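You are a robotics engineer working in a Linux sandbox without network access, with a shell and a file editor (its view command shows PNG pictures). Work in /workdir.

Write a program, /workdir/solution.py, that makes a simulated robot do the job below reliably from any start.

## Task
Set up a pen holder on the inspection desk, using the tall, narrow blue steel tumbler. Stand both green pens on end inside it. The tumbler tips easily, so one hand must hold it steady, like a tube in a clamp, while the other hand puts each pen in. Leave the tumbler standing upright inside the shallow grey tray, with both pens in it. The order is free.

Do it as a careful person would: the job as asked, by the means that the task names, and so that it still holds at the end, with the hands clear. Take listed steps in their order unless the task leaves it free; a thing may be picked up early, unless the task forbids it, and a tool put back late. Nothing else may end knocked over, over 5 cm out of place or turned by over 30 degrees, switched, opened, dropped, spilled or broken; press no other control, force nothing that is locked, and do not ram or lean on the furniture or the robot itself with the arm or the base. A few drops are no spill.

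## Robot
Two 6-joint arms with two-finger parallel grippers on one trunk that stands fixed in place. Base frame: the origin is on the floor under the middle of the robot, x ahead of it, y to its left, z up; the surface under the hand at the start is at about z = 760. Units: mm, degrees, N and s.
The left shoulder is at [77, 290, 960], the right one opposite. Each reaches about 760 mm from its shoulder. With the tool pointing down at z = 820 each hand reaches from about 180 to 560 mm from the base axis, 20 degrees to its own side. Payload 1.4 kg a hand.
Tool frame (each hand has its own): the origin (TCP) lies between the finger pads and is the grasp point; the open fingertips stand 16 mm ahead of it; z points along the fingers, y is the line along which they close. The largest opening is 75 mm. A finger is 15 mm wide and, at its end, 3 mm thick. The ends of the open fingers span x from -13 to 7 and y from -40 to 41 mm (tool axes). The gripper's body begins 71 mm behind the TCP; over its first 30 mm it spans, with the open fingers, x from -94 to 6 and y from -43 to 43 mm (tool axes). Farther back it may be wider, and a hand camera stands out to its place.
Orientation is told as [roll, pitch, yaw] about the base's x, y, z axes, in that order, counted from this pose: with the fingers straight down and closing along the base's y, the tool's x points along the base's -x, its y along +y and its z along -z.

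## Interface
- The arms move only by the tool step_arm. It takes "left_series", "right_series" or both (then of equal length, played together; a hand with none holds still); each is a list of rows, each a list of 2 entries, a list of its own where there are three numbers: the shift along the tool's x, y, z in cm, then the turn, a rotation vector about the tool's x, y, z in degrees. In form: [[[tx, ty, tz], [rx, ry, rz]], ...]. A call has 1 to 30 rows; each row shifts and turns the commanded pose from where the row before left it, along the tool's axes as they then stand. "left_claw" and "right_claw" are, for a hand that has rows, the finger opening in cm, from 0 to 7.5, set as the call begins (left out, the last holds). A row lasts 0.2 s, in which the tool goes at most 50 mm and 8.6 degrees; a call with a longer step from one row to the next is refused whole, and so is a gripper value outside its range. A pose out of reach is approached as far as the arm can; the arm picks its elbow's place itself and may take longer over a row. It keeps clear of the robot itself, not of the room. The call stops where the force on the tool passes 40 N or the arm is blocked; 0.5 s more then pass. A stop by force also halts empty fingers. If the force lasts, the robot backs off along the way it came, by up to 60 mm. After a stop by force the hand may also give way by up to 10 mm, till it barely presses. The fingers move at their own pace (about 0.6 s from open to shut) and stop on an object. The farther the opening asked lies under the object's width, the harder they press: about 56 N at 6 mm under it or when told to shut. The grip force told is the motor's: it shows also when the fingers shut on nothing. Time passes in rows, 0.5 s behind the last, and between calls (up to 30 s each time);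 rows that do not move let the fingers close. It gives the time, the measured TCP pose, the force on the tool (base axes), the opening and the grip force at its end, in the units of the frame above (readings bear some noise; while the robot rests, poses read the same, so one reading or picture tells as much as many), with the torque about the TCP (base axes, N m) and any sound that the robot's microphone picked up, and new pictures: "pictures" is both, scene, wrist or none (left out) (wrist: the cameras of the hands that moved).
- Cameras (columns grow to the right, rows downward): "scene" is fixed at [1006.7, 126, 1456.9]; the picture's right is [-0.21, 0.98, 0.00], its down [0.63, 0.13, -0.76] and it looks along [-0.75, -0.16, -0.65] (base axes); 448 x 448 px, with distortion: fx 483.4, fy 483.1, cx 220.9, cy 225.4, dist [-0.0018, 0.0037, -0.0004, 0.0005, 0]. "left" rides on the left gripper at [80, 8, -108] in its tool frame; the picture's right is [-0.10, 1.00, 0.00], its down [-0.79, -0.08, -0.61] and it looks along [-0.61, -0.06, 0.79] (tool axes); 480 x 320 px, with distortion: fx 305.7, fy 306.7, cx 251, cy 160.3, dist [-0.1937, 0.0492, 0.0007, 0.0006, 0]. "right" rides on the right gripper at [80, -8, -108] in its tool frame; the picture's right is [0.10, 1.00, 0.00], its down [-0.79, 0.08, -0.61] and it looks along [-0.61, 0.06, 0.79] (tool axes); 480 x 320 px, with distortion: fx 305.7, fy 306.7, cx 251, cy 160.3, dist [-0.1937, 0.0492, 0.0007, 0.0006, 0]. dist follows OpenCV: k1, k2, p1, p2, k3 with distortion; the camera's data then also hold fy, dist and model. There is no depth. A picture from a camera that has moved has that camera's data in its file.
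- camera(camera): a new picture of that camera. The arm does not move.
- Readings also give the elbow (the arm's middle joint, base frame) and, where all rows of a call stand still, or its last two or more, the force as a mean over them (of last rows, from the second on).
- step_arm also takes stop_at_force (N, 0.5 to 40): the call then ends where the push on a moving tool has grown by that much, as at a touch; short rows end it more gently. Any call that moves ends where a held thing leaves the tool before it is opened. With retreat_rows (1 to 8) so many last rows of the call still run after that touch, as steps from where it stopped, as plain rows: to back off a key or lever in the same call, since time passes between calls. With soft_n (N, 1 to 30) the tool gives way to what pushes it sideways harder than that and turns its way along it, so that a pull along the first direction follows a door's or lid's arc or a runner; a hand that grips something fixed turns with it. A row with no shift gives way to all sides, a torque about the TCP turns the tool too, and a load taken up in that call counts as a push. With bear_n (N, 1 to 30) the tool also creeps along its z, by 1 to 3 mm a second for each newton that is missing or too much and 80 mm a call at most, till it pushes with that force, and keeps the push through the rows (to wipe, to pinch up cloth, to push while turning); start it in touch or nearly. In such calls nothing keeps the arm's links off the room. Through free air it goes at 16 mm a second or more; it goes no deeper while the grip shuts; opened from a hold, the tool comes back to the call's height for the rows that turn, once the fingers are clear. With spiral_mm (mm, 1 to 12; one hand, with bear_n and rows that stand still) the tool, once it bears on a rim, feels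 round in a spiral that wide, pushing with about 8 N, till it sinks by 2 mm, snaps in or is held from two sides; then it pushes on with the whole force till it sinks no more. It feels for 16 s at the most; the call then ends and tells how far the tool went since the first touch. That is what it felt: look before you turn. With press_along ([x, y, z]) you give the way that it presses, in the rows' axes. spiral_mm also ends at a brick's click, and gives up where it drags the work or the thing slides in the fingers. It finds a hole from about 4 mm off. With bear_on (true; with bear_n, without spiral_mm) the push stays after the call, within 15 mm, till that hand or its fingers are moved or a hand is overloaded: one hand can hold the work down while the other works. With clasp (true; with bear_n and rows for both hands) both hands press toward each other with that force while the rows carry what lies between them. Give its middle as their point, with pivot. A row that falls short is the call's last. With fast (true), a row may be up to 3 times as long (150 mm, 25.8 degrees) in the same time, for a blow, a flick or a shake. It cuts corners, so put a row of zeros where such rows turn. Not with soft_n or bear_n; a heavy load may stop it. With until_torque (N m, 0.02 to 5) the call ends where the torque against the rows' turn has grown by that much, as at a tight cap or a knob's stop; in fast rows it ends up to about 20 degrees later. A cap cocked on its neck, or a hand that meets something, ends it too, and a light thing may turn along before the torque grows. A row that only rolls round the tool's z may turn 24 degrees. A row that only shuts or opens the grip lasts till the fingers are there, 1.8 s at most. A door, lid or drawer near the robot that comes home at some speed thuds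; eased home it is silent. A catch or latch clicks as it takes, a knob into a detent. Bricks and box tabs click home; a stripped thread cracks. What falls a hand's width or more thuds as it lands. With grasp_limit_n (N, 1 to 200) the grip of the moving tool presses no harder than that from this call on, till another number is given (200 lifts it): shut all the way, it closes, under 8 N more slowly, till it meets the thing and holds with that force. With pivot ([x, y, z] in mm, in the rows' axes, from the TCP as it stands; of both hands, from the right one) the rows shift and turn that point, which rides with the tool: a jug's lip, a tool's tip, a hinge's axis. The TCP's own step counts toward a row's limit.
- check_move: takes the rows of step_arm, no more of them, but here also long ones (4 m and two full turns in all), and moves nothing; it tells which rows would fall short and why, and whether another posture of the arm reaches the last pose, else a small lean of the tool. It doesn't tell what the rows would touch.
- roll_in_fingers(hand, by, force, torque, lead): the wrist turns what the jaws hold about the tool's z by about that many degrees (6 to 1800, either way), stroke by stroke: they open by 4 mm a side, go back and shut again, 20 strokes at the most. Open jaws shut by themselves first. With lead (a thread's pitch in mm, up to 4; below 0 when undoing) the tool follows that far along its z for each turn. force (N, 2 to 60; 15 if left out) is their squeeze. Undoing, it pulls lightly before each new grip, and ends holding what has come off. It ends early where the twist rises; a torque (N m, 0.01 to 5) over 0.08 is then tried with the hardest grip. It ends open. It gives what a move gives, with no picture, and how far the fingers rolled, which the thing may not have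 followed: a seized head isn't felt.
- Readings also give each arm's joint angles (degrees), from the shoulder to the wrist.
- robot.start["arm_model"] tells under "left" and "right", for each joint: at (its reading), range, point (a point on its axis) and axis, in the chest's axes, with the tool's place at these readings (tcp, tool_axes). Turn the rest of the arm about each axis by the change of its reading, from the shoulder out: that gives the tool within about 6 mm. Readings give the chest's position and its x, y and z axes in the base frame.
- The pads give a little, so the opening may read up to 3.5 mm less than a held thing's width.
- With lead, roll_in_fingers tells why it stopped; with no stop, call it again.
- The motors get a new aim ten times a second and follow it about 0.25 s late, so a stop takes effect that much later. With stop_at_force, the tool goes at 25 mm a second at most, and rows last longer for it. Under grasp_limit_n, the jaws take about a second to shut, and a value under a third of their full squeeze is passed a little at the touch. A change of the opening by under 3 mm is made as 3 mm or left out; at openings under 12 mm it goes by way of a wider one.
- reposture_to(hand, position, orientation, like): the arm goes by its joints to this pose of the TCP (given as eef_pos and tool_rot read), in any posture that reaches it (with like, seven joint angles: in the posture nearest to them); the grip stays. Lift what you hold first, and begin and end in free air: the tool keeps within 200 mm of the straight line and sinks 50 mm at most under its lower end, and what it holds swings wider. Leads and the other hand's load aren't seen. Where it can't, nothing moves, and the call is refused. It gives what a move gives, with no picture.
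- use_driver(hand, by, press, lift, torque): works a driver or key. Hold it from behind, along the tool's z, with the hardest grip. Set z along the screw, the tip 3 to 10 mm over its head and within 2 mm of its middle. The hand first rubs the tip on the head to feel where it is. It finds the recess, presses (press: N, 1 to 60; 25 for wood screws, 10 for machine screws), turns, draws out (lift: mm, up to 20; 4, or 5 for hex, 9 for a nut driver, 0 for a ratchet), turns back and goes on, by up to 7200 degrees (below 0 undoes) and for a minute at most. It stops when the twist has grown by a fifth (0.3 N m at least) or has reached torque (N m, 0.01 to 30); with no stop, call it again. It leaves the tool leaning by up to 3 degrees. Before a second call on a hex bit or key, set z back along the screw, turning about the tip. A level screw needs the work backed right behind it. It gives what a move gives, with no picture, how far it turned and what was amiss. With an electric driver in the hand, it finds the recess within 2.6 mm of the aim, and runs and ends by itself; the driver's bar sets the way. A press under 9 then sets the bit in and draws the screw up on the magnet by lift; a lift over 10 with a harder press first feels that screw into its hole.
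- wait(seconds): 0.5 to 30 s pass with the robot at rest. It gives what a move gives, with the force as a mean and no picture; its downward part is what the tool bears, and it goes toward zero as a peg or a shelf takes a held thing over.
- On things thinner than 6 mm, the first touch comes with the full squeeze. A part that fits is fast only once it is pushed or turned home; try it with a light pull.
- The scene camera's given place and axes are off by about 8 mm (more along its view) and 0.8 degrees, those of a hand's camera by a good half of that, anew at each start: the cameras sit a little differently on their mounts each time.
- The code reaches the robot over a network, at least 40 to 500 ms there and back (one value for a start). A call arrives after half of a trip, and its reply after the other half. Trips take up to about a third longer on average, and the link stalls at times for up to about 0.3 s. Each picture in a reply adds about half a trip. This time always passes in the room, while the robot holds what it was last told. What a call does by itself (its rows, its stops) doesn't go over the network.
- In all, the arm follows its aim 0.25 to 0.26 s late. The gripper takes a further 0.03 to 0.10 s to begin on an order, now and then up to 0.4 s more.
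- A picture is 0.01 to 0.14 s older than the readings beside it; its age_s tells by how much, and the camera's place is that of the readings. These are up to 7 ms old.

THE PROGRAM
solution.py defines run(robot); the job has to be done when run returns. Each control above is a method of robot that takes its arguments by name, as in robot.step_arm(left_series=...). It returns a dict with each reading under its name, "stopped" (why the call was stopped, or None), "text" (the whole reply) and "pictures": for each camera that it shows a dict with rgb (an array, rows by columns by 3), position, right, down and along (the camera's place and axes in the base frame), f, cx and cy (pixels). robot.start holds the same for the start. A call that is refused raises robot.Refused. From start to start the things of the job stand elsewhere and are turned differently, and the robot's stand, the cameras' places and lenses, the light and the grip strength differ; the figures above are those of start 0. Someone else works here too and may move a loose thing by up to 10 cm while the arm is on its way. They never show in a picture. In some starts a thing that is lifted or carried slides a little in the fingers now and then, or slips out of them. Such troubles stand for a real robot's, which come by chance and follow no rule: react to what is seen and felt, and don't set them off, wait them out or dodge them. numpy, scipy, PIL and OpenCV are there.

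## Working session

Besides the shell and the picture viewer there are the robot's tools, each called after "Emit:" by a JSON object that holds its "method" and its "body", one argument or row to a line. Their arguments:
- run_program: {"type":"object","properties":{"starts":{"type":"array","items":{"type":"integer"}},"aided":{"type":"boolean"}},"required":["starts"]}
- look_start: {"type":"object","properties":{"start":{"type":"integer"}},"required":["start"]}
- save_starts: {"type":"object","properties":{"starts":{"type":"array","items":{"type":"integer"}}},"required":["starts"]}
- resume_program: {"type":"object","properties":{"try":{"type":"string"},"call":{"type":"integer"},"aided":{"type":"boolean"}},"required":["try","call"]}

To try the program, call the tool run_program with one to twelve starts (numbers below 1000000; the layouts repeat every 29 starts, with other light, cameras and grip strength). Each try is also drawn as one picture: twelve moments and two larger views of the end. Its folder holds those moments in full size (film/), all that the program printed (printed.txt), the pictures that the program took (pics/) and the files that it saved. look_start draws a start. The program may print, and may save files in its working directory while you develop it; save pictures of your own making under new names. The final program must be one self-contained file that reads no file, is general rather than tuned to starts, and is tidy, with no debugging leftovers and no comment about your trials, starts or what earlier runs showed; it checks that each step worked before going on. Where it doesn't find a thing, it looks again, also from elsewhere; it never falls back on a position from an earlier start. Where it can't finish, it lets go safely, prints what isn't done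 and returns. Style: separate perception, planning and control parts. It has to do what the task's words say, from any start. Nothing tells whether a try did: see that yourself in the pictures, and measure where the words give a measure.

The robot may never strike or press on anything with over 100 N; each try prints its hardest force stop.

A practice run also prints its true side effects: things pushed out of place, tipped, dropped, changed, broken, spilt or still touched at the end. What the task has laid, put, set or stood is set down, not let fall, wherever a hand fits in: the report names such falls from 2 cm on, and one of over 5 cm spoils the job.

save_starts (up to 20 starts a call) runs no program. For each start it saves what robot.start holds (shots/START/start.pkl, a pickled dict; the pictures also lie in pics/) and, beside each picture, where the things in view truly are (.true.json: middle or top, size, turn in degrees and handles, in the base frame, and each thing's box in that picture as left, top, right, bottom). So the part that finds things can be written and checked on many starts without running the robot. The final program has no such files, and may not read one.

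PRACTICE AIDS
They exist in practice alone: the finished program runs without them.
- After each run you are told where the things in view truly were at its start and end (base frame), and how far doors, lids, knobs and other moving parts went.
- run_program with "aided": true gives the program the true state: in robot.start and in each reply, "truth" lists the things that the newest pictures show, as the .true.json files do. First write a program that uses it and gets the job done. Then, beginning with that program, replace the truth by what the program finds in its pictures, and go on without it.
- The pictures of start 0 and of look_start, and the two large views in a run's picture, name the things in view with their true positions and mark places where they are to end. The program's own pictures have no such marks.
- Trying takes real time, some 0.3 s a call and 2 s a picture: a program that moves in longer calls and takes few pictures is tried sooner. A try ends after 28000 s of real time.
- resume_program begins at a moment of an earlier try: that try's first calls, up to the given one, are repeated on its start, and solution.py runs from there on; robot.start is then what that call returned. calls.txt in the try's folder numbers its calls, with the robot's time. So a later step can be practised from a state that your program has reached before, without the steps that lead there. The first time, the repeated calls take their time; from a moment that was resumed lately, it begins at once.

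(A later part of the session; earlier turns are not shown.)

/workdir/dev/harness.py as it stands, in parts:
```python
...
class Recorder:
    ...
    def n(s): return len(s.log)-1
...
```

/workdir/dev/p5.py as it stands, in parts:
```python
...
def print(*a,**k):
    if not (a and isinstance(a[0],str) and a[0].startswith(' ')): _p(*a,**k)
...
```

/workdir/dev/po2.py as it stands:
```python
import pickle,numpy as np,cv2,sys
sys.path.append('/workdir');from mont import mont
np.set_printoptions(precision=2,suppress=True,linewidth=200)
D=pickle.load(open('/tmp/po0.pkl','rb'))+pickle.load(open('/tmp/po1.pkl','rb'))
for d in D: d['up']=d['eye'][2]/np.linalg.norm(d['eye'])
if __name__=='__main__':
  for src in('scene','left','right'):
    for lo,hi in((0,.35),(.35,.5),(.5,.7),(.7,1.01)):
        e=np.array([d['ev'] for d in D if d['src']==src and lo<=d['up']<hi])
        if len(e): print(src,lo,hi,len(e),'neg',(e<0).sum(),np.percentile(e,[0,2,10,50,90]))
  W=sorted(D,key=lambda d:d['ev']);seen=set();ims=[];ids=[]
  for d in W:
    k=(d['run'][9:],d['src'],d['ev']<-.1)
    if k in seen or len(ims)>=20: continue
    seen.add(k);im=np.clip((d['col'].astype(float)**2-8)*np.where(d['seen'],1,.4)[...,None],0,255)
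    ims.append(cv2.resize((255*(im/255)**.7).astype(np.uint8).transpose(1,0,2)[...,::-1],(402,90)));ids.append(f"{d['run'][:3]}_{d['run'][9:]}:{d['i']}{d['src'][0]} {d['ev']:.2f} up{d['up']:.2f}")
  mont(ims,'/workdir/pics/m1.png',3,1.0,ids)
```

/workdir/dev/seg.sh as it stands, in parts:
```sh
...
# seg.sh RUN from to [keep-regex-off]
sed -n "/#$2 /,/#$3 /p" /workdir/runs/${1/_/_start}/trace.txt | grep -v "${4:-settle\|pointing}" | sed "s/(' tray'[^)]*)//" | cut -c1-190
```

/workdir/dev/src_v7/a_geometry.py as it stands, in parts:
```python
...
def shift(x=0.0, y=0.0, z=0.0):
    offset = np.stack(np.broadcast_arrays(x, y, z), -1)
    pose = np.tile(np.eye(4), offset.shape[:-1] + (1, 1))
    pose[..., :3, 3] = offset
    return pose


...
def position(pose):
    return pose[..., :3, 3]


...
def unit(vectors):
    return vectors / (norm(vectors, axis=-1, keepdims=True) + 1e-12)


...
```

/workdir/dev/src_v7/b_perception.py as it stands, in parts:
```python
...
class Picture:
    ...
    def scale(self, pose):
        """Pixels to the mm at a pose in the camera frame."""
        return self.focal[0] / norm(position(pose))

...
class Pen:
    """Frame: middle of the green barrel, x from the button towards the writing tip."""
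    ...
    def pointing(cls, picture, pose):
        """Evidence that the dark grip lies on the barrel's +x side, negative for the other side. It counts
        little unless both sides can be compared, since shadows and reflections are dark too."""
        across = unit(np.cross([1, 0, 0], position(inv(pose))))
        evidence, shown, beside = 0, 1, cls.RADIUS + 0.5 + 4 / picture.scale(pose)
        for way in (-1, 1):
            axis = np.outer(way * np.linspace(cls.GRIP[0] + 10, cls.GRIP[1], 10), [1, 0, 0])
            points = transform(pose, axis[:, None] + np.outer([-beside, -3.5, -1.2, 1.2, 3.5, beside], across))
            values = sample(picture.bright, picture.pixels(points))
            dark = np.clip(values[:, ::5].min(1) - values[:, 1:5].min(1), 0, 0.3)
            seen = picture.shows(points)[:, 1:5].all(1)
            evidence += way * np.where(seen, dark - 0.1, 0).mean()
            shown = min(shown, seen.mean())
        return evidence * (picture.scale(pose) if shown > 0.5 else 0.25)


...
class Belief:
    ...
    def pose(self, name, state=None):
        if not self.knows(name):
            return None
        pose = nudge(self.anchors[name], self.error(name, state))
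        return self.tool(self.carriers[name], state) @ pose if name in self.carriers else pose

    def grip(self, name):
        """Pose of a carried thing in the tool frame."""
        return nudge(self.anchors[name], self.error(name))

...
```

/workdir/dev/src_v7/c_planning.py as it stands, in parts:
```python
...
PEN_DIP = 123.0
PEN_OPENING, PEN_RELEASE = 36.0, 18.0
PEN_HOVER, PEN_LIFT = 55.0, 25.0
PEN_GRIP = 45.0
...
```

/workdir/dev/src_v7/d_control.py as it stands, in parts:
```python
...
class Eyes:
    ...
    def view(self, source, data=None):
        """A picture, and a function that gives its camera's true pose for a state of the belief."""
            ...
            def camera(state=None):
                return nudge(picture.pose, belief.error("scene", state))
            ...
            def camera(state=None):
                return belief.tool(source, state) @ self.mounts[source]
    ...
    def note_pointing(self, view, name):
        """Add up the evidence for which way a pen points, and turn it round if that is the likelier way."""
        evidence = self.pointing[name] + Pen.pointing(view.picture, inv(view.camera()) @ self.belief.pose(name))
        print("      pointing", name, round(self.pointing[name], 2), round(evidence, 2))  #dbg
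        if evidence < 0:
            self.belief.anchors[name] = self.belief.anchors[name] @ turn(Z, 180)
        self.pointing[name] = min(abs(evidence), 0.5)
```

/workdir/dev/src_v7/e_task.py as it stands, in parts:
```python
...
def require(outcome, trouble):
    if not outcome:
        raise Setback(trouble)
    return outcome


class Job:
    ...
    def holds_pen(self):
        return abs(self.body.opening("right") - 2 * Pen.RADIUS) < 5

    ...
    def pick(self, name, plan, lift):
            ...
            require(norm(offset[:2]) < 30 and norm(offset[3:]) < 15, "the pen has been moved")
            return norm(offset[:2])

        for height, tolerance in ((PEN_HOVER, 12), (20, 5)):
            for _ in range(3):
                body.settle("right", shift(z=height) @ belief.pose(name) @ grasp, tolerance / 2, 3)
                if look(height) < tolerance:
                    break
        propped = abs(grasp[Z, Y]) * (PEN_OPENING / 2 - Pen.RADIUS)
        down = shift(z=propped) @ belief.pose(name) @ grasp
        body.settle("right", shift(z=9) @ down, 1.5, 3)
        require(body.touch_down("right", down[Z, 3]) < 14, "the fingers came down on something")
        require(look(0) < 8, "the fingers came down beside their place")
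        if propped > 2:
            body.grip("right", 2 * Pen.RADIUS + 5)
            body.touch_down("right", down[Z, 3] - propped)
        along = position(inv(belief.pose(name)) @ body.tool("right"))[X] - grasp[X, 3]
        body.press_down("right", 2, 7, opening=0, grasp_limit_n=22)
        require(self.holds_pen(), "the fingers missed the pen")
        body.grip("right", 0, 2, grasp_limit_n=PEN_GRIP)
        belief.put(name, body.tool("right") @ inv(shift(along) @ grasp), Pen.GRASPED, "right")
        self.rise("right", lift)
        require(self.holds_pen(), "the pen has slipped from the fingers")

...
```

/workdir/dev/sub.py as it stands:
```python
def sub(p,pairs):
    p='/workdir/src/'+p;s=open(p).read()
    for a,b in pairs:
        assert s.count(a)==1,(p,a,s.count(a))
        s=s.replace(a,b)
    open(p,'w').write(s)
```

```bash
cd /workdir && sed -n 420,624p src/b_perception.py
```

```text
            return -1
        rim = cls.rectangle((cls.INNER + cls.OUTER) / 2)[0]
        inside = np.r_[cls.rectangle(0.3 * cls.INNER)[0], cls.rectangle(0.7 * cls.INNER)[0]]
        colours = []
        for points in (transform(match.pose, rim), transform(match.pose, inside)):
            seen = picture.shows(points)
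            if seen.sum() < 20:
                return -1
            colours.append(2 * np.log(sample(picture.colour, picture.pixels(points[seen])[:, None])[:, 0]))
        paint = np.median(colours[0], 0)
        offsets = [colour - paint for colour in colours]
        even = np.mean((np.ptp(offsets[0], axis=1) < 0.08) & (abs(offsets[0].mean(1)) < 0.35))
        same = np.mean(np.ptp(offsets[1], axis=1) < 0.16)
        return (min(match.share + 0.1, even, same) - 0.82) * match.count if np.ptp(paint) < 0.33 else -1

    @classmethod
    def is_whole(cls, match):
        sides = [np.sum(match.points[:, axis] == way * cls.INNER[axis]) for axis in (X, Y) for way in (-1, 1)]
        return match.share > 0.8 and sorted(sides)[1] > 6 and min(sides) > 2

    @staticmethod
    def is_gone(picture, pose):
        """Plain grey tells too little; the tray is only ever replaced by a sighting elsewhere."""
        return False


SHAPES = {"tumbler": Tumbler, "tray": Tray, **dict.fromkeys(PENS, Pen)}


def best_matches(picture, shape, camera, guesses, favour=1.0):
    """Believable matches from these guesses, best first and one for each place. The merit of the first guess
    counts favour times."""
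    matches = [fit_shape(picture, shape, inv(camera) @ guess) for guess in guesses]
    rated = [(shape.merit(picture, match) * (1 if k else favour), match)
             for k, match in enumerate(matches) if match is not None]
    kept = []
    for merit, match in sorted(rated, key=lambda pair: -pair[0]):
        if merit > 0 and not any(overlap(picture, match, other) for other in kept):
            kept.append(match)
    return kept


def overlap(picture, match, other):
    gaps = norm(match.pixels[:, None] - other.pixels, axis=-1).min(1)
    return np.mean(gaps < 2 + 5 * picture.scale(match.pose)) > 0.4


def finger_outline(opening):
    """Points on the fingers' edges in the tool frame, with normals and tangents."""
    z = np.arange(13, -42, -2.5)
    thickness, slope = (np.interp(-z, -FINGER[:, 0], FINGER[:, k]) for k in (1, 2))
    inner = opening / 2 - 0.1 + 1.9 * (15 - z) / 45
    points, normals, tangents = [], [], []
    for side in (-1, 1):
        outer_edge = np.c_[np.full(len(z), FINGER_EDGE), side * (opening / 2 + thickness), z]
        inner_edge = np.c_[slope, side * inner, z][z > -31]
        for edge, normal in ((outer_edge, side), (inner_edge, -side)):
            points += list(edge)
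            normals += [[0, normal, 0]] * len(edge)
            tangents += list(np.gradient(edge, axis=0))
        points += [[FINGER_EDGE, side * (opening / 2 + 1.5), FINGER[0, 0]]] * 5
        normals += [[0.7, 0, 0.7]] * 5
        tangents += [[0, 1, 0]] * 5
    return np.array(points), np.array(normals), np.array(tangents)


def calibrate_mount(picture, mount, opening):
    """Where a hand's camera really sits in the tool frame, from the fingers in its picture; the told mount
    where too little of their outline is found."""
    points, outward, tangents = finger_outline(opening)

    def project(pose, offsets=0):
        return picture.pixels(transform(inv(pose), points + offsets))

    def edges(pose):
        pixels = project(pose)
        normals = unit(project(pose, 0.1 * tangents) - pixels)[:, ::-1] * [1, -1]
        return pixels, normals * np.sign(np.sum(normals * (project(pose, outward) - pixels), -1, keepdims=True))

    trials = np.stack(grid(*[np.arange(-18, 18.1, 1.2)] * 3), -1)
    trials = trials[norm(trials, axis=1) < 20]
    slopes = np.dstack(np.gradient(cv2.GaussianBlur(picture.colour.sum(-1), (0, 0), 1.2))[::-1])
    rise = np.sum(sample(slopes, project(mount, -trials[:, None])) * edges(mount)[1], -1)
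    change = np.r_[trials[np.argmax(np.sqrt(np.clip(np.maximum(rise, -0.6 * rise), 0, 1)).sum(1))], 0, 0, 0]
    steps = np.arange(-6, 6.1, 0.5)
    between = (steps[3:] + steps[:-3]) / 2
    for reach in (3, 2, 1.5):
        pixels, normals = edges(nudge(mount, change))
        colours = sample(picture.colour, pixels[:, None] + normals[:, None] * steps[:, None])
        jump = colours[:, 3:] - colours[:, :-3]
        weights = (norm(jump, axis=-1) * np.where(jump.sum(-1) > 0, 1, 0.6)) ** 4 * np.exp(-(between / reach) ** 4)
        offsets = weights @ between / (weights.sum(1) + 1e-9)
        sharp = weights.max(1) > 0.3 ** 4

        def misfit(x):
            return (np.sum((project(nudge(mount, x)) - pixels) * normals, -1) - offsets)[sharp]

        change, _ = estimate(misfit, np.zeros(6), np.diag([64, 64, 64, 0.03, 0.03, 0.03]), change, scale=0.8)
    return nudge(mount, change) if np.sum(abs(misfit(change)) < 0.8) > len(points) / 2 else mount


class Belief:
    """One Gaussian over the poses of the things, the scene camera's error and the arms' joint errors.
    A thing that a hand carries is placed in that hand's tool frame."""

    NAMES = HANDS + ("scene", "tumbler", "tray") + PENS

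    def __init__(self, arms):
        self.arms = arms
        self.blocks = {name: slice(6 * k, 6 * k + 6) for k, name in enumerate(self.NAMES)}
        self.mean, self.cov = np.zeros(6 * len(self.NAMES)), np.zeros((6 * len(self.NAMES),) * 2)
        self.read_joints, self.anchors, self.carriers = {}, {}, {}
        self.loosen("scene", (7, 7, 8, 0.7, 0.7, 0.7))
        for hand in HANDS:
            self.loosen_joints(hand, 5, 2.8)

    def loosen(self, name, spread):
        self.cov[self.blocks[name], self.blocks[name]] += np.diag(spread) ** 2

    def loosen_grip(self, name, motions):
        """Allow for a carried thing to have moved in the fingers; each row is a likely change in its own axes."""
        motions = motions @ block_diag(*[self.grip(name)[:3, :3].T] * 2)
        self.cov[self.blocks[name], self.blocks[name]] += motions.T @ motions

    def loosen_joints(self, hand, mm, degrees):
        """Allow for further joint errors that put the tool off by this much in an ordinary posture."""
        factor = inv(self.arms[hand].jacobian(np.array([0, 15, 95, 60, 90, 0.0]))) * np.repeat([mm, degrees], 3)
        self.cov[self.blocks[hand], self.blocks[hand]] += factor @ factor.T

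    def error(self, name, state=None):
        return (self.mean if state is None else state)[self.blocks[name]]

    def joints(self, hand, state=None):
        return self.read_joints[hand] + self.error(hand, state)

    def tool(self, hand, state=None):
        return self.arms[hand].tool(self.joints(hand, state))

    def knows(self, name):
        return name in self.anchors

    def pose(self, name, state=None):
        if not self.knows(name):
            return None
        pose = nudge(self.anchors[name], self.error(name, state))
        return self.tool(self.carriers[name], state) @ pose if name in self.carriers else pose

    def grip(self, name):
        """Pose of a carried thing in the tool frame."""
        return nudge(self.anchors[name], self.error(name))

    def doubt(self, name, camera):
        """How many mm a thing may well lie to the side of where a camera is believed to see it."""
        def place(state):
            return position(inv(camera(state)) @ self.pose(name, state))

        here = place(self.mean)
        slope = np.cross([place(self.mean + step) - here for step in np.eye(len(self.mean))], unit(here))
        return np.sqrt(np.trace(slope.T @ self.cov @ slope))

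    def put(self, name, pose, spread, carrier=None):
        """Start afresh on a thing, unrelated to all that was known."""
        self.forget(name)
        if carrier is not None:
            self.carriers[name], pose = carrier, inv(self.tool(carrier)) @ pose
        self.anchors[name] = pose
        block = self.blocks[name]
        self.mean[block] = self.cov[block] = self.cov[:, block] = 0
        self.loosen(name, spread)

    def forget(self, name):
        self.anchors.pop(name, None)
        self.carriers.pop(name, None)

    def fuse(self, name, picture, camera, match, gate):
        """Take in a match of a thing; camera gives the camera's pose for a state. Refuses a match that
        surprises by more than gate."""
        noise = 0.8 + 0.4 * picture.scale(match.pose @ shift(z=match.shape.MIDDLE))

        def misfit(state):
            return match.misfit(picture, inv(camera(state)) @ self.pose(name, state), state[-3:]) / noise

        worth = min(1, 14 / match.count)
        prior, spread = np.r_[self.mean, 0, 0, 0], block_diag(self.cov, np.eye(3))
        rough, _ = estimate(misfit, prior, spread, scale=30, worth=900 * worth, rounds=2)
        mean, cov = estimate(misfit, prior, spread, rough, worth=worth, rounds=2)
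        step = mean - prior
        surprise = step @ np.linalg.solve(spread + 1e-6 * np.eye(len(step)), step) + worth * np.sum(misfit(mean) ** 2)
        print(f"      fuse {name} share {match.share:.2f}/{match.count} surprise {surprise:.0f}", "REFUSED" * int(surprise > gate))  #dbg
        if surprise > gate:
            return False
        self.mean, self.cov = mean[:-3], cov[:-3, :-3]
        return True

    def adopt(self, name, pose, picture, camera, match):
        """Begin anew on a thing at this pose, provided that a match bears it out."""
        before = dict(self.anchors), self.mean.copy(), self.cov.copy()
        self.put(name, pose, match.shape.SPREAD)
        print("      adopt", name, position(pose))  #dbg
        if self.fuse(name, picture, camera, match, 30):
            return True
        self.anchors, self.mean, self.cov = before
        return False
```

```bash
cd /workdir && export OMP_NUM_THREADS=1 OPENBLAS_NUM_THREADS=1 && cat > dev/po3.py <<'E'
import sys;sys.path.append('/workdir/dev')
from po2 import *
for src in('scene','left','right'):
    for lo,hi in((0,.3),(.3,.4),(.4,.5),(.5,.7),(.7,1.01)):
        e=np.array([d['ev'] for d in D if d['src']==src and lo<=d['up']<hi])
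        if len(e): print(src,lo,hi,len(e),'neg',(e<0).sum(),np.percentile(e,[0,2,10,50,90]))
E
python3 dev/po3.py; grep -n "pointing\|Setback\|fetch" runs/021_start113/trace.txt | head -90
```

```text
scene 0.4 0.5 1 neg 0 [0.09 0.09 0.09 0.09 0.09]
scene 0.5 0.7 157 neg 26 [-0.03 -0.02 -0.01  0.09  0.15]
scene 0.7 1.01 637 neg 13 [-0.02 -0.    0.02  0.13  0.19]
left 0.3 0.4 6 neg 0 [0.11 0.11 0.11 0.12 0.12]
left 0.4 0.5 21 neg 0 [0.02 0.02 0.02 0.12 0.15]
left 0.5 0.7 84 neg 1 [-0.    0.    0.02  0.05  0.19]
left 0.7 1.01 37 neg 0 [0.02 0.02 0.02 0.19 0.22]
right 0 0.3 2 neg 0 [0.03 0.03 0.07 0.25 0.44]
right 0.3 0.4 11 neg 3 [-0.33 -0.27 -0.01  0.03  0.05]
right 0.4 0.5 16 neg 1 [-0.01 -0.    0.01  0.03  0.1 ]
right 0.5 0.7 68 neg 10 [-0.03 -0.03 -0.02  0.04  0.48]
right 0.7 1.01 812 neg 59 [-0.03 -0.02  0.01  0.03  0.36]
9:      pointing pen 1 0 0.0
15:      pointing pen 1 0.0 0.21
16:      pointing pen 2 0 -0.12
21:      pointing pen 1 0.21 0.46
22:      pointing pen 2 0.12 0.14
30:      pointing pen 1 0.46 0.47
31:      pointing pen 2 0.14 0.16
72:      pointing pen 1 0.47 0.46
73:  fetch relay pen 2 -22.95835631790046 {'pen 1': (array([324.4, -58. , 765.5]), 104), 'pen 2': (array([ 463.1, -266.6,  765.2]), 2)}
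81:      pointing pen 2 0.16 0.21
91:      pointing pen 2 0.21 0.26
105:      pointing pen 2 0.26 0.3
125:      pointing pen 1 0.46 0.45
126:  fetch pick pen 2 -6.051238526295259 {'pen 1': (array([326.4, -57.4, 765.5]), 105), 'pen 2': (array([ 444. , -258.1,  765. ]), 80)}
135:      pointing pen 2 0.3 0.35
143:      pointing pen 2 0.35 0.38
154:      pointing pen 2 0.38 0.4
250:      pointing pen 1 0.45 0.44
251:  fetch relay pen 1 -32.29644753066659 {'pen 1': (array([326.7, -56.1, 765.6]), 105)}
258:      pointing pen 1 0.44 0.44
267:      pointing pen 1 0.44 0.41
277:      pointing pen 1 0.41 0.4
280:Setback: the fingers missed the pen.
287:      pointing pen 1 0.4 0.38
291:      pointing pen 1 0.38 0.36
292:  fetch relay pen 1 -31.043215101687736 {'pen 1': (array([320.9, -57.1, 765.6]), 106)}
299:      pointing pen 1 0.36 0.33
306:      pointing pen 1 0.33 0.31
316:      pointing pen 1 0.31 -0.02
318:Setback: the pen has been moved.
324:      pointing pen 1 0.02 0.04
328:      pointing pen 1 0.04 0.07
329:  fetch relay pen 1 -33.77129662071022 {'pen 1': (array([321.1, -55.5, 765.6]), -74)}
337:      pointing pen 1 0.07 0.05
348:      pointing pen 1 0.05 0.03
360:      pointing pen 1 0.03 0.0
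363:Setback: the fingers missed the pen.
370:      pointing pen 1 0.0 -0.01
374:      pointing pen 1 0.01 0.03
375:  fetch relay pen 1 -30.6056817289575 {'pen 1': (array([316. , -57.8, 765.6]), 105)}
381:      pointing pen 1 0.03 0.0
390:      pointing pen 1 0.0 -0.02
392:Setback: the pen has been moved.
398:      pointing pen 1 0.02 0.04
402:      pointing pen 1 0.04 0.05
403:  fetch relay pen 1 -33.88792118572908 {'pen 1': (array([315.1, -56.7, 765.6]), -77)}
411:      pointing pen 1 0.05 0.04
420:      pointing pen 1 0.04 0.02
430:      pointing pen 1 0.02 -0.0
432:Setback: the pen has been moved.
438:      pointing pen 1 0.0 -0.0
442:      pointing pen 1 0.0 0.01
443:  fetch relay pen 1 -33.14442382991423 {'pen 1': (array([315.3, -58.3, 765.6]), -77)}
448:      pointing pen 1 0.01 0.0
457:      pointing pen 1 0.0 -0.02
459:Setback: the pen has been moved.
465:      pointing pen 1 0.02 0.0
469:      pointing pen 1 0.0 -0.01
470:  fetch relay pen 1 -33.34482192919262 {'pen 1': (array([315.4, -58.4, 765.6]), -77)}
475:      pointing pen 1 0.01 0.0
484:      pointing pen 1 0.0 -0.02
486:Setback: the pen has been moved.
492:      pointing pen 1 0.02 0.0
496:      pointing pen 1 0.0 -0.01
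497:  fetch relay pen 1 -33.52774369310793 {'pen 1': (array([315.3, -58.5, 765.6]), -77)}
502:      pointing pen 1 0.01 0.0
511:      pointing pen 1 0.0 -0.02
513:Setback: the pen has been moved.
519:      pointing pen 1 0.02 0.0
523:      pointing pen 1 0.0 -0.01
524:  fetch relay pen 1 -33.32192750798362 {'pen 1': (array([315.3, -58.8, 765.6]), -77)}
529:      pointing pen 1 0.01 -0.0
531:Setback: the pen has been moved.
537:      pointing pen 1 0.0 -0.01
541:      pointing pen 1 0.01 0.02
542:  fetch relay pen 1 -33.511451737573374 {'pen 1': (array([315. , -57.8, 765.6]), -77)}
547:      pointing pen 1 0.02 0.01
556:      pointing pen 1 0.01 -0.01
558:Setback: the pen has been moved.
564:      pointing pen 1 0.01 -0.01
568:      pointing pen 1 0.01 0.02
569:  fetch relay pen 1 -33.52842557384739 {'pen 1': (array([315.5, -58.7, 765.6]), -77)}
574:      pointing pen 1 0.02 0.01
583:      pointing pen 1 0.01 -0.01
585:Setback: the pen has been moved.
591:      pointing pen 1 0.01 -0.0
595:      pointing pen 1 0.0 0.01
596:  fetch relay pen 1 -33.47401632410219 {'pen 1': (array([315.3, -58.8, 765.6]), -77)}
601:      pointing pen 1 0.01 0.0
610:      pointing pen 1 0.0 -0.02
```

```bash
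cd /workdir && sed -n '251,284p;329,366p' runs/021_start113/trace.txt | sed "s/(' tray'[^)]*)//" | cut -c1-210
```

```text
  fetch relay pen 1 -32.29644753066659 {'pen 1': (array([326.7, -56.1, 765.6]), 105)}
    #93 r n15 {'right_claw': 3.6} t 151.2 [323.0, -45.5, 838.4] F [-1.3, -0.9, 0.3] w 36.0 0.0 
      settle [ 4.5  9.4 -7.3 -0.4  0.1  0.1]
    #94 r n3  t 152.6 [325.7, -37.0, 831.2] F [-3.0, -2.0, -0.2] w 36.0 0.0 
      settle [ 1.7  1.  -0.2  0.   0.2 -0.1]
    #95 camera right ('mbler', 461, -37, 850, -54, 0) ('pen', 459, -20, 838, -65, 81) ('pen', 325, -33, 765, 104, 0) 
      fuse pen 1 share 1.00/20 surprise 3 
      pointing pen 1 0.44 0.44
      offset 55.0 [-1.5 -1.1  0.2 -0.2  0.3 -1.5]
      settle [ -1.4   1.2 -35.2   0.3   0.3   1.5]
    #96 r n5  t 154.8 [328.7, -34.0, 798.9] F [0.6, 0.5, 1.8] w 36.0 0.1 
      settle [-4.6 -2.  -3.2  0.   0.7  0.4]
    #97 r n3  t 156.2 [324.9, -35.7, 795.7] F [0.4, 1.2, 0.7] w 36.0 0.0 
      settle [-0.8 -0.3 -0.   0.   0.1  0. ]
    #98 camera right ('mbler', 461, -37, 850, -54, 0) ('pen', 459, -20, 838, -65, 81) ('pen', 325, -33, 765, 104, 0) 
      fuse pen 1 share 0.89/32 surprise 3 
      pointing pen 1 0.44 0.41
      offset 20 [ 1.5 -0.1 -0.2 -0.2  0.1  0.6]
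      settle [ 0.3 -1.5 -9.5  0.1  0.2 -0.6]
    #99 r n3  t 158.0 [324.1, -36.7, 786.3] F [-0.5, 0.7, 1.3] w 36.0 0.1 
      settle [ 1.1 -0.5 -0.1  0.1  0.1 -0.6]
    #100 r n7 {'bear_n': 3} t 160.2 [323.3, -36.5, 774.2] F [-0.56, -0.79, 4.71] w 36.0 0.3 
    #101 r n7 {'bear_n': 3} t 162.3 [322.9, -36.1, 774.1] F [-1.11, -2.22, 7.34] w 36.0 0.2 
      touched -2.9631499616289148
    #102 camera right ('mbler', 461, -37, 850, -54, 0) ('pen', 459, -20, 838, -65, 81) ('pen', 325, -33, 765, 104, 0) 
      fuse pen 1 share 0.94/34 surprise 8 
      pointing pen 1 0.41 0.4
      offset 0 [ 4.1  1.7 -6.1  1.   0.5  0.5]
    #103 r n7 {'bear_n': 2, 'grasp_limit_n': 22, 'right_claw': 0.0} t 169.8 [319.6, -36.9, 773.3] F [-1.68, -2.52, 5.42] w 15.0 17.6 
Setback: the fingers missed the pen.
    #104 r n2  t 170.9 [319.0, -36.7, 773.6] F [-2.04, -2.68, 6.07] w 13.5 17.0 
    #105 r n4 {'right_claw': 1.8} t 173.6 [317.2, -37.4, 773.8] F [0.03, -0.24, 0.2] w 18.0 0.1 
    #106 r n13  t 176.9 [318.1, -36.4, 919.7] F [-0.4, -0.2, -2.3] w 18.0 0.0 
    #107 camera scene ('mbler', 461, -37, 850, -54, 0) ('pen', 459, -20, 838, -65, 81) ('pen', 318, -35, 766, 104, 54) 
  fetch relay pen 1 -33.77129662071022 {'pen 1': (array([321.1, -55.5, 765.6]), -74)}
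    #122 r n30 {'right_claw': 3.6} t 202.1 [334.1, -107.8, 846.0] F [-0.5, 0.6, 1.7] w 36.0 0.0 
    #123 r n3 {'right_claw': 3.6} t 203.4 [341.8, -110.8, 840.3] F [0.5, 0.6, 0.3] w 36.0 0.0 
      settle [-2.5 -4.3 -7.  -0.6  1.  -0.5]
    #124 r n3  t 204.8 [340.7, -113.9, 836.2] F [-0.4, 0.2, 0.9] w 36.0 0.2 
      settle [-1.4 -1.2 -2.9 -0.3  0.3  0.2]
    #125 camera right ('mbler', 461, -37, 850, -54, 0) ('pen', 459, -21, 838, -64, 81) ('pen', 318, -35, 766, 104, 54) 
      fuse pen 1 share 1.00/22 surprise 2 
      pointing pen 1 0.07 0.05
      offset 55.0 [ 2.9  5.1  3.2  0.7 -0.1 -0.9]
      settle [ -5.7   1.4 -38.2  -0.    0.7   0.9]
    #126 r n5  t 207.1 [337.2, -113.8, 799.3] F [0.1, 0.0, 1.6] w 36.0 0.1 
      settle [-2.2  1.4 -0.8  0.1  0.3  0.5]
    #127 r n3  t 208.4 [333.7, -114.4, 795.9] F [-1.2, -1.0, 1.0] w 36.0 0.1 
      settle [ 1.3  2.1  2.7  0.4 -0.4  0.2]
    #128 r n3  t 209.8 [333.4, -114.3, 796.0] F [-1.3, -1.2, 0.4] w 36.0 0.0 
      settle [ 1.6  2.   2.6  0.4 -0.5  0. ]
    #129 camera right ('mbler', 461, -37, 850, -54, 0) ('pen', 459, -21, 838, -64, 81) ('pen', 318, -35, 766, 104, 54) 
      fuse pen 1 share 1.00/24 surprise 17 
      pointing pen 1 0.05 0.03
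      offset 20 [ 4.5  0.6  0.3 -1.   0.6 -0.6]
      settle [ -1.8   4.2 -11.3  -0.3  -1.1   0.6]
    #130 r n3  t 211.7 [333.4, -108.1, 788.8] F [1.6, -0.6, 0.9] w 36.0 0.0 
      settle [-1.7 -2.1 -3.9 -0.7  0.5 -0.1]
    #131 r n3  t 213.0 [332.1, -109.8, 785.2] F [0.7, -0.6, 3.4] w 36.0 0.0 
      settle [-0.5 -0.4 -0.2 -0.   0.4 -0.2]
    #132 r n7 {'bear_n': 3} t 215.1 [331.8, -109.9, 774.7] F [-0.25, -0.74, 4.81] w 36.0 0.1 
    #133 r n7 {'bear_n': 3} t 217.3 [331.8, -109.9, 774.6] F [-0.67, -1.26, 6.94] w 36.0 0.5 
      touched -1.6442935521088202
    #134 camera right ('mbler', 461, -37, 850, -54, 0) ('pen', 459, -21, 838, -64, 81) ('pen', 318, -35, 766, 104, 54) 
      fuse pen 1 share 1.00/24 surprise 11 
      pointing pen 1 0.03 0.0
      offset 0 [ 0.9 -0.7  0.2  0.5  0.7  0.1]
    #135 r n7 {'bear_n': 2, 'grasp_limit_n': 22, 'right_claw': 0.0} t 222.6 [328.5, -109.8, 774.0] F [-1.53, -1.91, 5.76] w 3.5 25.6 
Setback: the fingers missed the pen.
    #136 r n2  t 223.7 [328.5, -109.8, 774.0] F [-1.39, -2.0, 5.64] w 3.5 25.6 
    #137 r n4 {'right_claw': 1.8} t 225.9 [330.7, -109.1, 774.8] F [1.08, -0.19, 0.02] w 18.2 0.1 
    #138 r n6  t 227.9 [325.8, -110.5, 820.7] F [0.6, -0.4, -2.7] w 18.2 0.1 
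```

```bash
cd /workdir && python3 - <<'E'
import re,glob,numpy as np
O=[];T=[];W=[]
for p in sorted(glob.glob('runs/01[4-9]*/trace.txt')+glob.glob('runs/02*/trace.txt')):
    t=open(p).read()
    for m in re.finditer(r'touched (\S+)\n.*\n(?:      (?:fuse|pointing|gone|adopt).*\n)*      offset 0 \[(.*?)\]',t):
        O.append([float(v) for v in m[2].split()]);T.append(float(m[1]));W.append(p[5:17])
O=np.array(O);T=np.array(T)
print(len(O));print(np.percentile(abs(O),[50,90,98,100],axis=0).round(1));print(np.percentile(T,[0,2,10,50,90,98,100]).round(1))
for k in np.argsort(-np.hypot(O[:,0],O[:,1]))[:8]: print(W[k],O[k],round(T[k],1))
E
grep -c . /dev/null; grep -h "^Setback" runs/01[4-9]*/printed.txt runs/02*/printed.txt | sort | uniq -c | sort -rn
```

```text
235
[[  1.    0.9   1.8   0.3   0.7   0.3]
 [  2.7   2.4   5.9   0.8   1.6   0.8]
 [ 17.4   3.8   8.7   1.1   1.8  58.6]
 [110.8   4.8  15.1   2.    2.5 179.9]]
[-12.5  -6.1  -4.2  -0.5   4.4   9.6  13.8]
021_start113 [-1.108e+02 -1.000e+00  3.900e+00 -1.600e+00 -1.000e-01  1.788e+02] 2.0
021_start113 [-109.9    2.9   11.     1.1    1.8 -179.9] 12.1
021_start113 [-109.5    0.8    4.4    0.6   -0.5 -179. ] 3.4
021_start113 [-41.3  -0.9  -6.9  -0.5   1.1 179.7] -5.2
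014_start26/ [-39.7  -1.7  -7.7  -0.4   1.1 179.8] -5.6
018_start28/ [ 6.6  4.3 -2.5  0.6  0.7 -0.2] -5.4
014_start26/ [ 6.9 -0.9 -8.2 -2.   1.7 -0.1] -12.5
016_start18/ [-5.5 -1.   0.8 -0.2  1.1  0.1] 0.6
0
```

```bash
cd /workdir && python3 - <<'E'
exec(open('/workdir/dev/sub.py').read())
sub('b_perception.py',[
('''        little unless both sides can be compared, since shadows and reflections are dark too."""
        across = unit(np.cross([1, 0, 0], position(inv(pose))))
''','''        little unless both sides can be compared, since shadows and reflections are dark too, and little
        in a view so flat that the desk glares."""
        eye = unit(position(inv(pose)))
        across = unit(np.cross([1, 0, 0], eye))
'''),
('''        return evidence * (picture.scale(pose) if shown > 0.5 else 0.25)
''','''        return evidence * (picture.scale(pose) if shown > 0.5 else 0.25) * np.interp(eye[Z], [0.3, 0.55], [0.05, 1])
''')])
sub('d_control.py',[
('''        """Add up the evidence for which way a pen points, and turn it round if that is the likelier way."""
        evidence = self.pointing[name] + Pen.pointing(view.picture, inv(view.camera()) @ self.belief.pose(name))
        print("      pointing", name, round(self.pointing[name], 2), round(evidence, 2))  #dbg
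''','''        """Add up the evidence for which way a pen points, and turn it round if that is the likelier way.
        One clear view outweighs many faint ones."""
        sign = Pen.pointing(view.picture, inv(view.camera()) @ self.belief.pose(name))
        evidence = self.pointing[name] + sign * abs(sign)
        print("      pointing", name, round(sign, 2), round(self.pointing[name], 4), round(evidence, 4))  #dbg
'''),
("min(abs(evidence), 0.5)","min(abs(evidence), 0.2)")])
sub('c_planning.py',[("PEN_OPENING, PEN_RELEASE = 36.0, 18.0","PEN_OPENING, PEN_ASTRIDE, PEN_RELEASE = 36.0, 27.0, 18.0")])
sub('e_task.py',[
("(PEN_OPENING / 2 - Pen.RADIUS)","(PEN_ASTRIDE / 2 - Pen.RADIUS)"),
('''shift(z=9) @ down, 1.5, 3)''','''shift(z=9) @ down, 1.5, 3, opening=PEN_ASTRIDE)'''),
('''        require(self.holds_pen(), "the fingers missed the pen")
        body.grip("right", 0, 2, grasp_limit_n=PEN_GRIP)
''','''        body.grip("right", 0, 2, grasp_limit_n=PEN_GRIP)
        require(self.holds_pen(), "the fingers missed the pen")
''')])
E
awk 'length>120 && !/#dbg/' src/*.py; python3 build.py dev
```

```text
2047 lines
```

Emit:
{"method": "run_program", "body": {
  "starts": [113,26,120,121,122,123,124,125],
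  "aided": true
}}

```text
start 113: the program ran to its end; ended at 556 s after 325 calls; force stops 0; side effects: none; picture: runs/022_start113/film.png
truly, at the start (base frame, mm): steel tumbler middle [459.0, -35.0, 850.0], turned -55.0 degrees; pen middle [489.0, -263.0, 765.0], turned 2.0 degrees; flask top [459.0, -35.0, 768.0], turned -55.0 degrees; pen middle [325.0, -33.0, 765.0], turned 104.0 degrees; sample tray top [421.0, 181.0, 768.0], turned -122.0 degrees; sample tray middle [421.0, 181.0, 780.0], turned -122.0 degrees; head route card middle [610.0, -100.0, 760.0], turned -87.0 degrees; ink pad middle [650.0, 50.0, 768.0], turned -90.0 degrees
truly, at the end (base frame, mm): steel tumbler middle [429.0, 175.0, 858.0], turned -18.0 degrees; sample tray top [421.0, 181.0, 768.0], turned -122.0 degrees; sample tray middle [421.0, 181.0, 780.0], turned -122.0 degrees; QC PASS stamp middle [610.0, 380.0, 799.0], turned -90.0 degrees; cord route card middle [610.0, 230.0, 760.0], turned -90.0 degrees; grey rag middle [682.0, -425.0, 773.0], its own corners [[654.0, -333.0, 761.0], [716.0, -415.0, 762.0], [702.0, -538.0, 764.0], [593.0, -433.0, 762.0]], 38% lying open
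truly, parts that move: qc desk right drawer slides from 0 (shut) to 427 (open) mm: 0 at the start, 0 to 0 on the way, 0 at the end
[56] Setback: stopped in row 13 (right hand): the held thing left the tool; the commanded pose is now the measured one.
[70] Setback: the pen is not where it was.
[87] Setback: the pen has been moved.
[103] Setback: the pen has been moved.
[180] Setback: the fingers missed the pen.
[265] Setback: the tumbler slid in the fingers and was set down.
[270] Setback: the left hand did not arrive.
[275] Setback: the left hand did not arrive.
[325] Done: both pens stand in the tumbler, and the tumbler stands in the tray.
[325] cpu 25

start 26: the program ran to its end; ended at 287 s after 179 calls; force stops 0; side effects: none; picture: runs/022_start26/film.png
truly, at the start (base frame, mm): steel tumbler middle [459.0, -35.0, 850.0], turned -55.0 degrees; pen middle [489.0, -263.0, 765.0], turned 2.0 degrees; flask top [459.0, -35.0, 768.0], turned -55.0 degrees; pen middle [325.0, -33.0, 765.0], turned 104.0 degrees; sample tray top [421.0, 181.0, 768.0], turned -122.0 degrees; sample tray middle [421.0, 181.0, 780.0], turned -122.0 degrees; head route card middle [610.0, -100.0, 760.0], turned -87.0 degrees; ink pad middle [650.0, 50.0, 768.0], turned -90.0 degrees; cord route card middle [610.0, 230.0, 760.0], turned -90.0 degrees; qc desk right drawer middle [544.0, -198.0, 604.0], slid to 0.0 (shut 0.0, open 427.0); QC PASS stamp middle [610.0, 380.0, 799.0], turned -90.0 degrees; carbon brush middle [730.0, -210.0, 767.0], turned -93.0 degrees
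truly, at the end (base frame, mm): steel tumbler middle [425.0, 172.0, 858.0], turned -12.0 degrees; flask top [425.0, 172.0, 776.0], turned -12.0 degrees; sample tray top [421.0, 181.0, 768.0], turned -122.0 degrees; sample tray middle [421.0, 181.0, 780.0], turned -122.0 degrees; QC PASS stamp middle [610.0, 380.0, 799.0], turned -90.0 degrees; cord route card middle [610.0, 230.0, 760.0], turned -90.0 degrees; grey rag middle [682.0, -425.0, 773.0], its own corners [[654.0, -333.0, 761.0], [716.0, -415.0, 762.0], [702.0, -538.0, 764.0], [593.0, -433.0, 762.0]], 38% lying open
truly, parts that move: qc desk right drawer slides from 0 (shut) to 427 (open) mm: 0 at the start, 0 to 0 on the way, 0 at the end
[179] Done: both pens stand in the tumbler, and the tumbler stands in the tray.
[179] cpu 16

start 120: the program ran to its end; ended at 309 s after 170 calls; force stops 0; side effects: none; picture: runs/022_start120/film.png
truly, at the start (base frame, mm): steel tumbler middle [315.0, 68.0, 850.0], turned 85.0 degrees; pen middle [376.0, -317.0, 765.0], turned -124.0 degrees; flask top [315.0, 68.0, 768.0], turned 85.0 degrees; pen middle [306.0, -162.0, 765.0], turned -66.0 degrees; sample tray top [384.0, 311.0, 768.0], turned 98.0 degrees; sample tray middle [384.0, 311.0, 780.0], turned 98.0 degrees; head route card middle [560.0, -100.0, 760.0], turned -87.0 degrees; ink pad middle [600.0, 50.0, 768.0], turned -90.0 degrees; cord route card middle [560.0, 230.0, 760.0], turned -90.0 degrees; qc desk right drawer middle [494.0, -198.0, 604.0], slid to 0.0 (shut 0.0, open 427.0); rocker switch middle [690.0, -130.0, 774.0], turned -102.0 degrees; carbon brush middle [680.0, -210.0, 767.0], turned -93.0 degrees
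truly, at the end (base frame, mm): steel tumbler middle [389.0, 312.0, 858.0], turned 130.0 degrees; sample tray middle [384.0, 311.0, 780.0], turned 98.0 degrees; QC PASS stamp middle [560.0, 380.0, 799.0], turned -90.0 degrees; grey rag middle [632.0, -425.0, 773.0], its own corners [[604.0, -333.0, 761.0], [666.0, -415.0, 762.0], [652.0, -538.0, 764.0], [543.0, -433.0, 762.0]], 38% lying open; cord route card middle [560.0, 230.0, 760.0], turned -90.0 degrees
truly, parts that move: qc desk right drawer slides from 0 (shut) to 427 (open) mm: 0 at the start, 0 to 0 on the way, 0 at the end
[170] Done: both pens stand in the tumbler, and the tumbler stands in the tray.
[170] cpu 14

start 121: the program ran to its end; ended at 226 s after 154 calls; force stops 0; side effects: none; picture: runs/022_start121/film.png
truly, at the start (base frame, mm): steel tumbler middle [518.0, 47.0, 850.0], turned -162.0 degrees; pen middle [465.0, -209.0, 765.0], turned 106.0 degrees; flask top [518.0, 47.0, 768.0], turned -162.0 degrees; pen middle [330.0, -115.0, 765.0], turned -102.0 degrees; sample tray top [427.0, 211.0, 768.0], turned 171.0 degrees; sample tray middle [427.0, 211.0, 780.0], turned 171.0 degrees; ink pad middle [650.0, 100.0, 768.0], turned -90.0 degrees; head route card middle [610.0, -50.0, 760.0], turned -87.0 degrees; cord route card middle [610.0, 280.0, 760.0], turned -90.0 degrees; qc desk right drawer middle [544.0, -148.0, 604.0], slid to 0.0 (shut 0.0, open 427.0)
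truly, at the end (base frame, mm): steel tumbler middle [434.0, 210.0, 858.0], turned -152.0 degrees; flask top [434.0, 210.0, 776.0], turned -152.0 degrees; sample tray top [427.0, 211.0, 768.0], turned 171.0 degrees; sample tray middle [427.0, 211.0, 780.0], turned 171.0 degrees; QC PASS stamp middle [610.0, 430.0, 799.0], turned -90.0 degrees; cord route card middle [610.0, 280.0, 760.0], turned -90.0 degrees
truly, parts that move: qc desk right drawer slides from 0 (shut) to 427 (open) mm: 0 at the start, 0 to 0 on the way, 0 at the end; qc desk left drawer slides from 0 (shut) to 427 (open) mm: 0 at the start, 0 to 0 on the way, 0 at the end
[154] Done: both pens stand in the tumbler, and the tumbler stands in the tray.
[154] cpu 17

start 122: the program ran to its end; ended at 291 s after 174 calls; force stops 0; side effects: none; picture: runs/022_start122/film.png
truly, at the start (base frame, mm): steel tumbler middle [371.0, 36.0, 850.0], turned 32.0 degrees; pen middle [471.0, -313.0, 765.0], turned -12.0 degrees; pen middle [513.0, -91.0, 765.0], turned 110.0 degrees; sample tray top [449.0, 195.0, 768.0], turned 171.0 degrees; sample tray middle [449.0, 195.0, 780.0], turned 171.0 degrees; head route card middle [610.0, -100.0, 760.0], turned -87.0 degrees; ink pad middle [650.0, 50.0, 768.0], turned -90.0 degrees; cord route card middle [610.0, 230.0, 760.0], turned -90.0 degrees; qc desk right drawer middle [544.0, -198.0, 604.0], slid to 0.0 (shut 0.0, open 427.0); QC PASS stamp middle [610.0, 380.0, 799.0], turned -90.0 degrees
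truly, at the end (base frame, mm): steel tumbler middle [449.0, 194.0, 858.0], turned 23.0 degrees; pen middle [442.0, 196.0, 841.0], turned -96.0 degrees; sample tray middle [449.0, 195.0, 780.0], turned 171.0 degrees; cord route card middle [610.0, 230.0, 760.0], turned -90.0 degrees
truly, parts that move: qc desk right drawer slides from 0 (shut) to 427 (open) mm: 0 at the start, 0 to 0 on the way, 0 at the end; qc desk left drawer slides from 0 (shut) to 427 (open) mm: 0 at the start, 0 to 0 on the way, 0 at the end
[81] Setback: the pen is not where it was.
[174] Done: both pens stand in the tumbler, and the tumbler stands in the tray.
[174] cpu 15

start 123: the program ran to its end; ended at 277 s after 181 calls; force stops 0; side effects: none; picture: runs/022_start123/film.png
truly, at the start (base frame, mm): steel tumbler middle [495.0, -41.0, 850.0], turned -68.0 degrees; pen middle [393.0, -313.0, 765.0], turned 121.0 degrees; flask top [495.0, -41.0, 768.0], turned -68.0 degrees; pen middle [381.0, -154.0, 765.0], turned 59.0 degrees; sample tray top [421.0, 128.0, 768.0], turned -3.0 degrees; QC PASS stamp middle [610.0, 380.0, 799.0], turned -90.0 degrees; sample tray middle [421.0, 128.0, 780.0], turned -3.0 degrees; head route card middle [610.0, -100.0, 760.0], turned -87.0 degrees; cord route card middle [610.0, 230.0, 760.0], turned -90.0 degrees
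truly, at the end (base frame, mm): steel tumbler middle [426.0, 117.0, 858.0], turned -57.0 degrees; pen middle [430.0, 113.0, 841.0], turned -123.0 degrees; pen middle [428.0, 126.0, 844.0], turned -108.0 degrees; sample tray top [421.0, 128.0, 768.0], turned -3.0 degrees; sample tray middle [421.0, 128.0, 780.0], turned -3.0 degrees; cord route card middle [610.0, 230.0, 760.0], turned -90.0 degrees
truly, parts that move: qc desk left drawer slides from 0 (shut) to 427 (open) mm: 0 at the start, 0 to 0 on the way, 0 at the end; qc desk right drawer slides from 0 (shut) to 427 (open) mm: 0 at the start, 0 to 0 on the way, 0 at the end
[27] Setback: the pen is not where it was.
[181] Done: both pens stand in the tumbler, and the tumbler stands in the tray.
[181] cpu 16

start 124: the program ran to its end; ended at 294 s after 183 calls; force stops 0; side effects: none; picture: runs/022_start124/film.png
truly, at the start (base frame, mm): steel tumbler middle [494.0, -82.0, 850.0], turned 121.0 degrees; pen middle [337.0, -332.0, 765.0], turned -57.0 degrees; flask top [494.0, -82.0, 768.0], turned 121.0 degrees; pen middle [446.0, -229.0, 765.0], turned 0.0 degrees; sample tray top [447.0, 306.0, 768.0], turned -104.0 degrees; sample tray middle [447.0, 306.0, 780.0], turned -104.0 degrees; ink pad middle [650.0, 0.0, 768.0], turned -90.0 degrees; cord route card middle [610.0, 180.0, 760.0], turned -90.0 degrees; head route card middle [610.0, -150.0, 760.0], turned -87.0 degrees
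truly, at the end (base frame, mm): steel tumbler middle [452.0, 306.0, 858.0], turned 164.0 degrees; pen middle [445.0, 314.0, 845.0], turned -60.0 degrees; pen middle [456.0, 305.0, 841.0], turned -74.0 degrees; sample tray middle [447.0, 306.0, 780.0], turned -104.0 degrees; QC PASS stamp middle [610.0, 330.0, 799.0], turned -90.0 degrees; cord route card middle [610.0, 180.0, 760.0], turned -90.0 degrees
truly, parts that move: qc desk right drawer slides from 0 (shut) to 427 (open) mm: 0 at the start, 0 to 0 on the way, 0 at the end
[183] Done: both pens stand in the tumbler, and the tumbler stands in the tray.
[183] cpu 16

start 125: the program ran to its end; ended at 275 s after 178 calls; force stops 0; side effects: none; picture: runs/022_start125/film.png
truly, at the start (base frame, mm): steel tumbler middle [404.0, 14.0, 850.0], turned -109.0 degrees; pen middle [359.0, -262.0, 765.0], turned -131.0 degrees; flask top [404.0, 14.0, 768.0], turned -109.0 degrees; pen middle [477.0, -121.0, 765.0], turned 176.0 degrees; sample tray top [440.0, 317.0, 768.0], turned -85.0 degrees; sample tray middle [440.0, 317.0, 780.0], turned -85.0 degrees; ink pad middle [650.0, 100.0, 768.0], turned -90.0 degrees; head route card middle [610.0, -50.0, 760.0], turned -87.0 degrees; cord route card middle [610.0, 280.0, 760.0], turned -90.0 degrees
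truly, at the end (base frame, mm): steel tumbler middle [446.0, 325.0, 858.0], turned -54.0 degrees; flask top [446.0, 325.0, 776.0], turned -54.0 degrees; sample tray top [440.0, 317.0, 768.0], turned -85.0 degrees; sample tray middle [440.0, 317.0, 780.0], turned -85.0 degrees; QC PASS stamp middle [610.0, 430.0, 799.0], turned -90.0 degrees; cord route card middle [610.0, 280.0, 760.0], turned -90.0 degrees; grey rag middle [682.0, -375.0, 773.0], its own corners [[654.0, -283.0, 761.0], [716.0, -365.0, 762.0], [702.0, -488.0, 764.0], [593.0, -383.0, 762.0]], 38% lying open
truly, parts that move: qc desk left drawer slides from 0 (shut) to 427 (open) mm: 0 at the start, 0 to 0 on the way, 0 at the end; qc desk right drawer slides from 0 (shut) to 427 (open) mm: 0 at the start, 0 to 0 on the way, 0 at the end
[178] Done: both pens stand in the tumbler, and the tumbler stands in the tray.
[178] cpu 16
```

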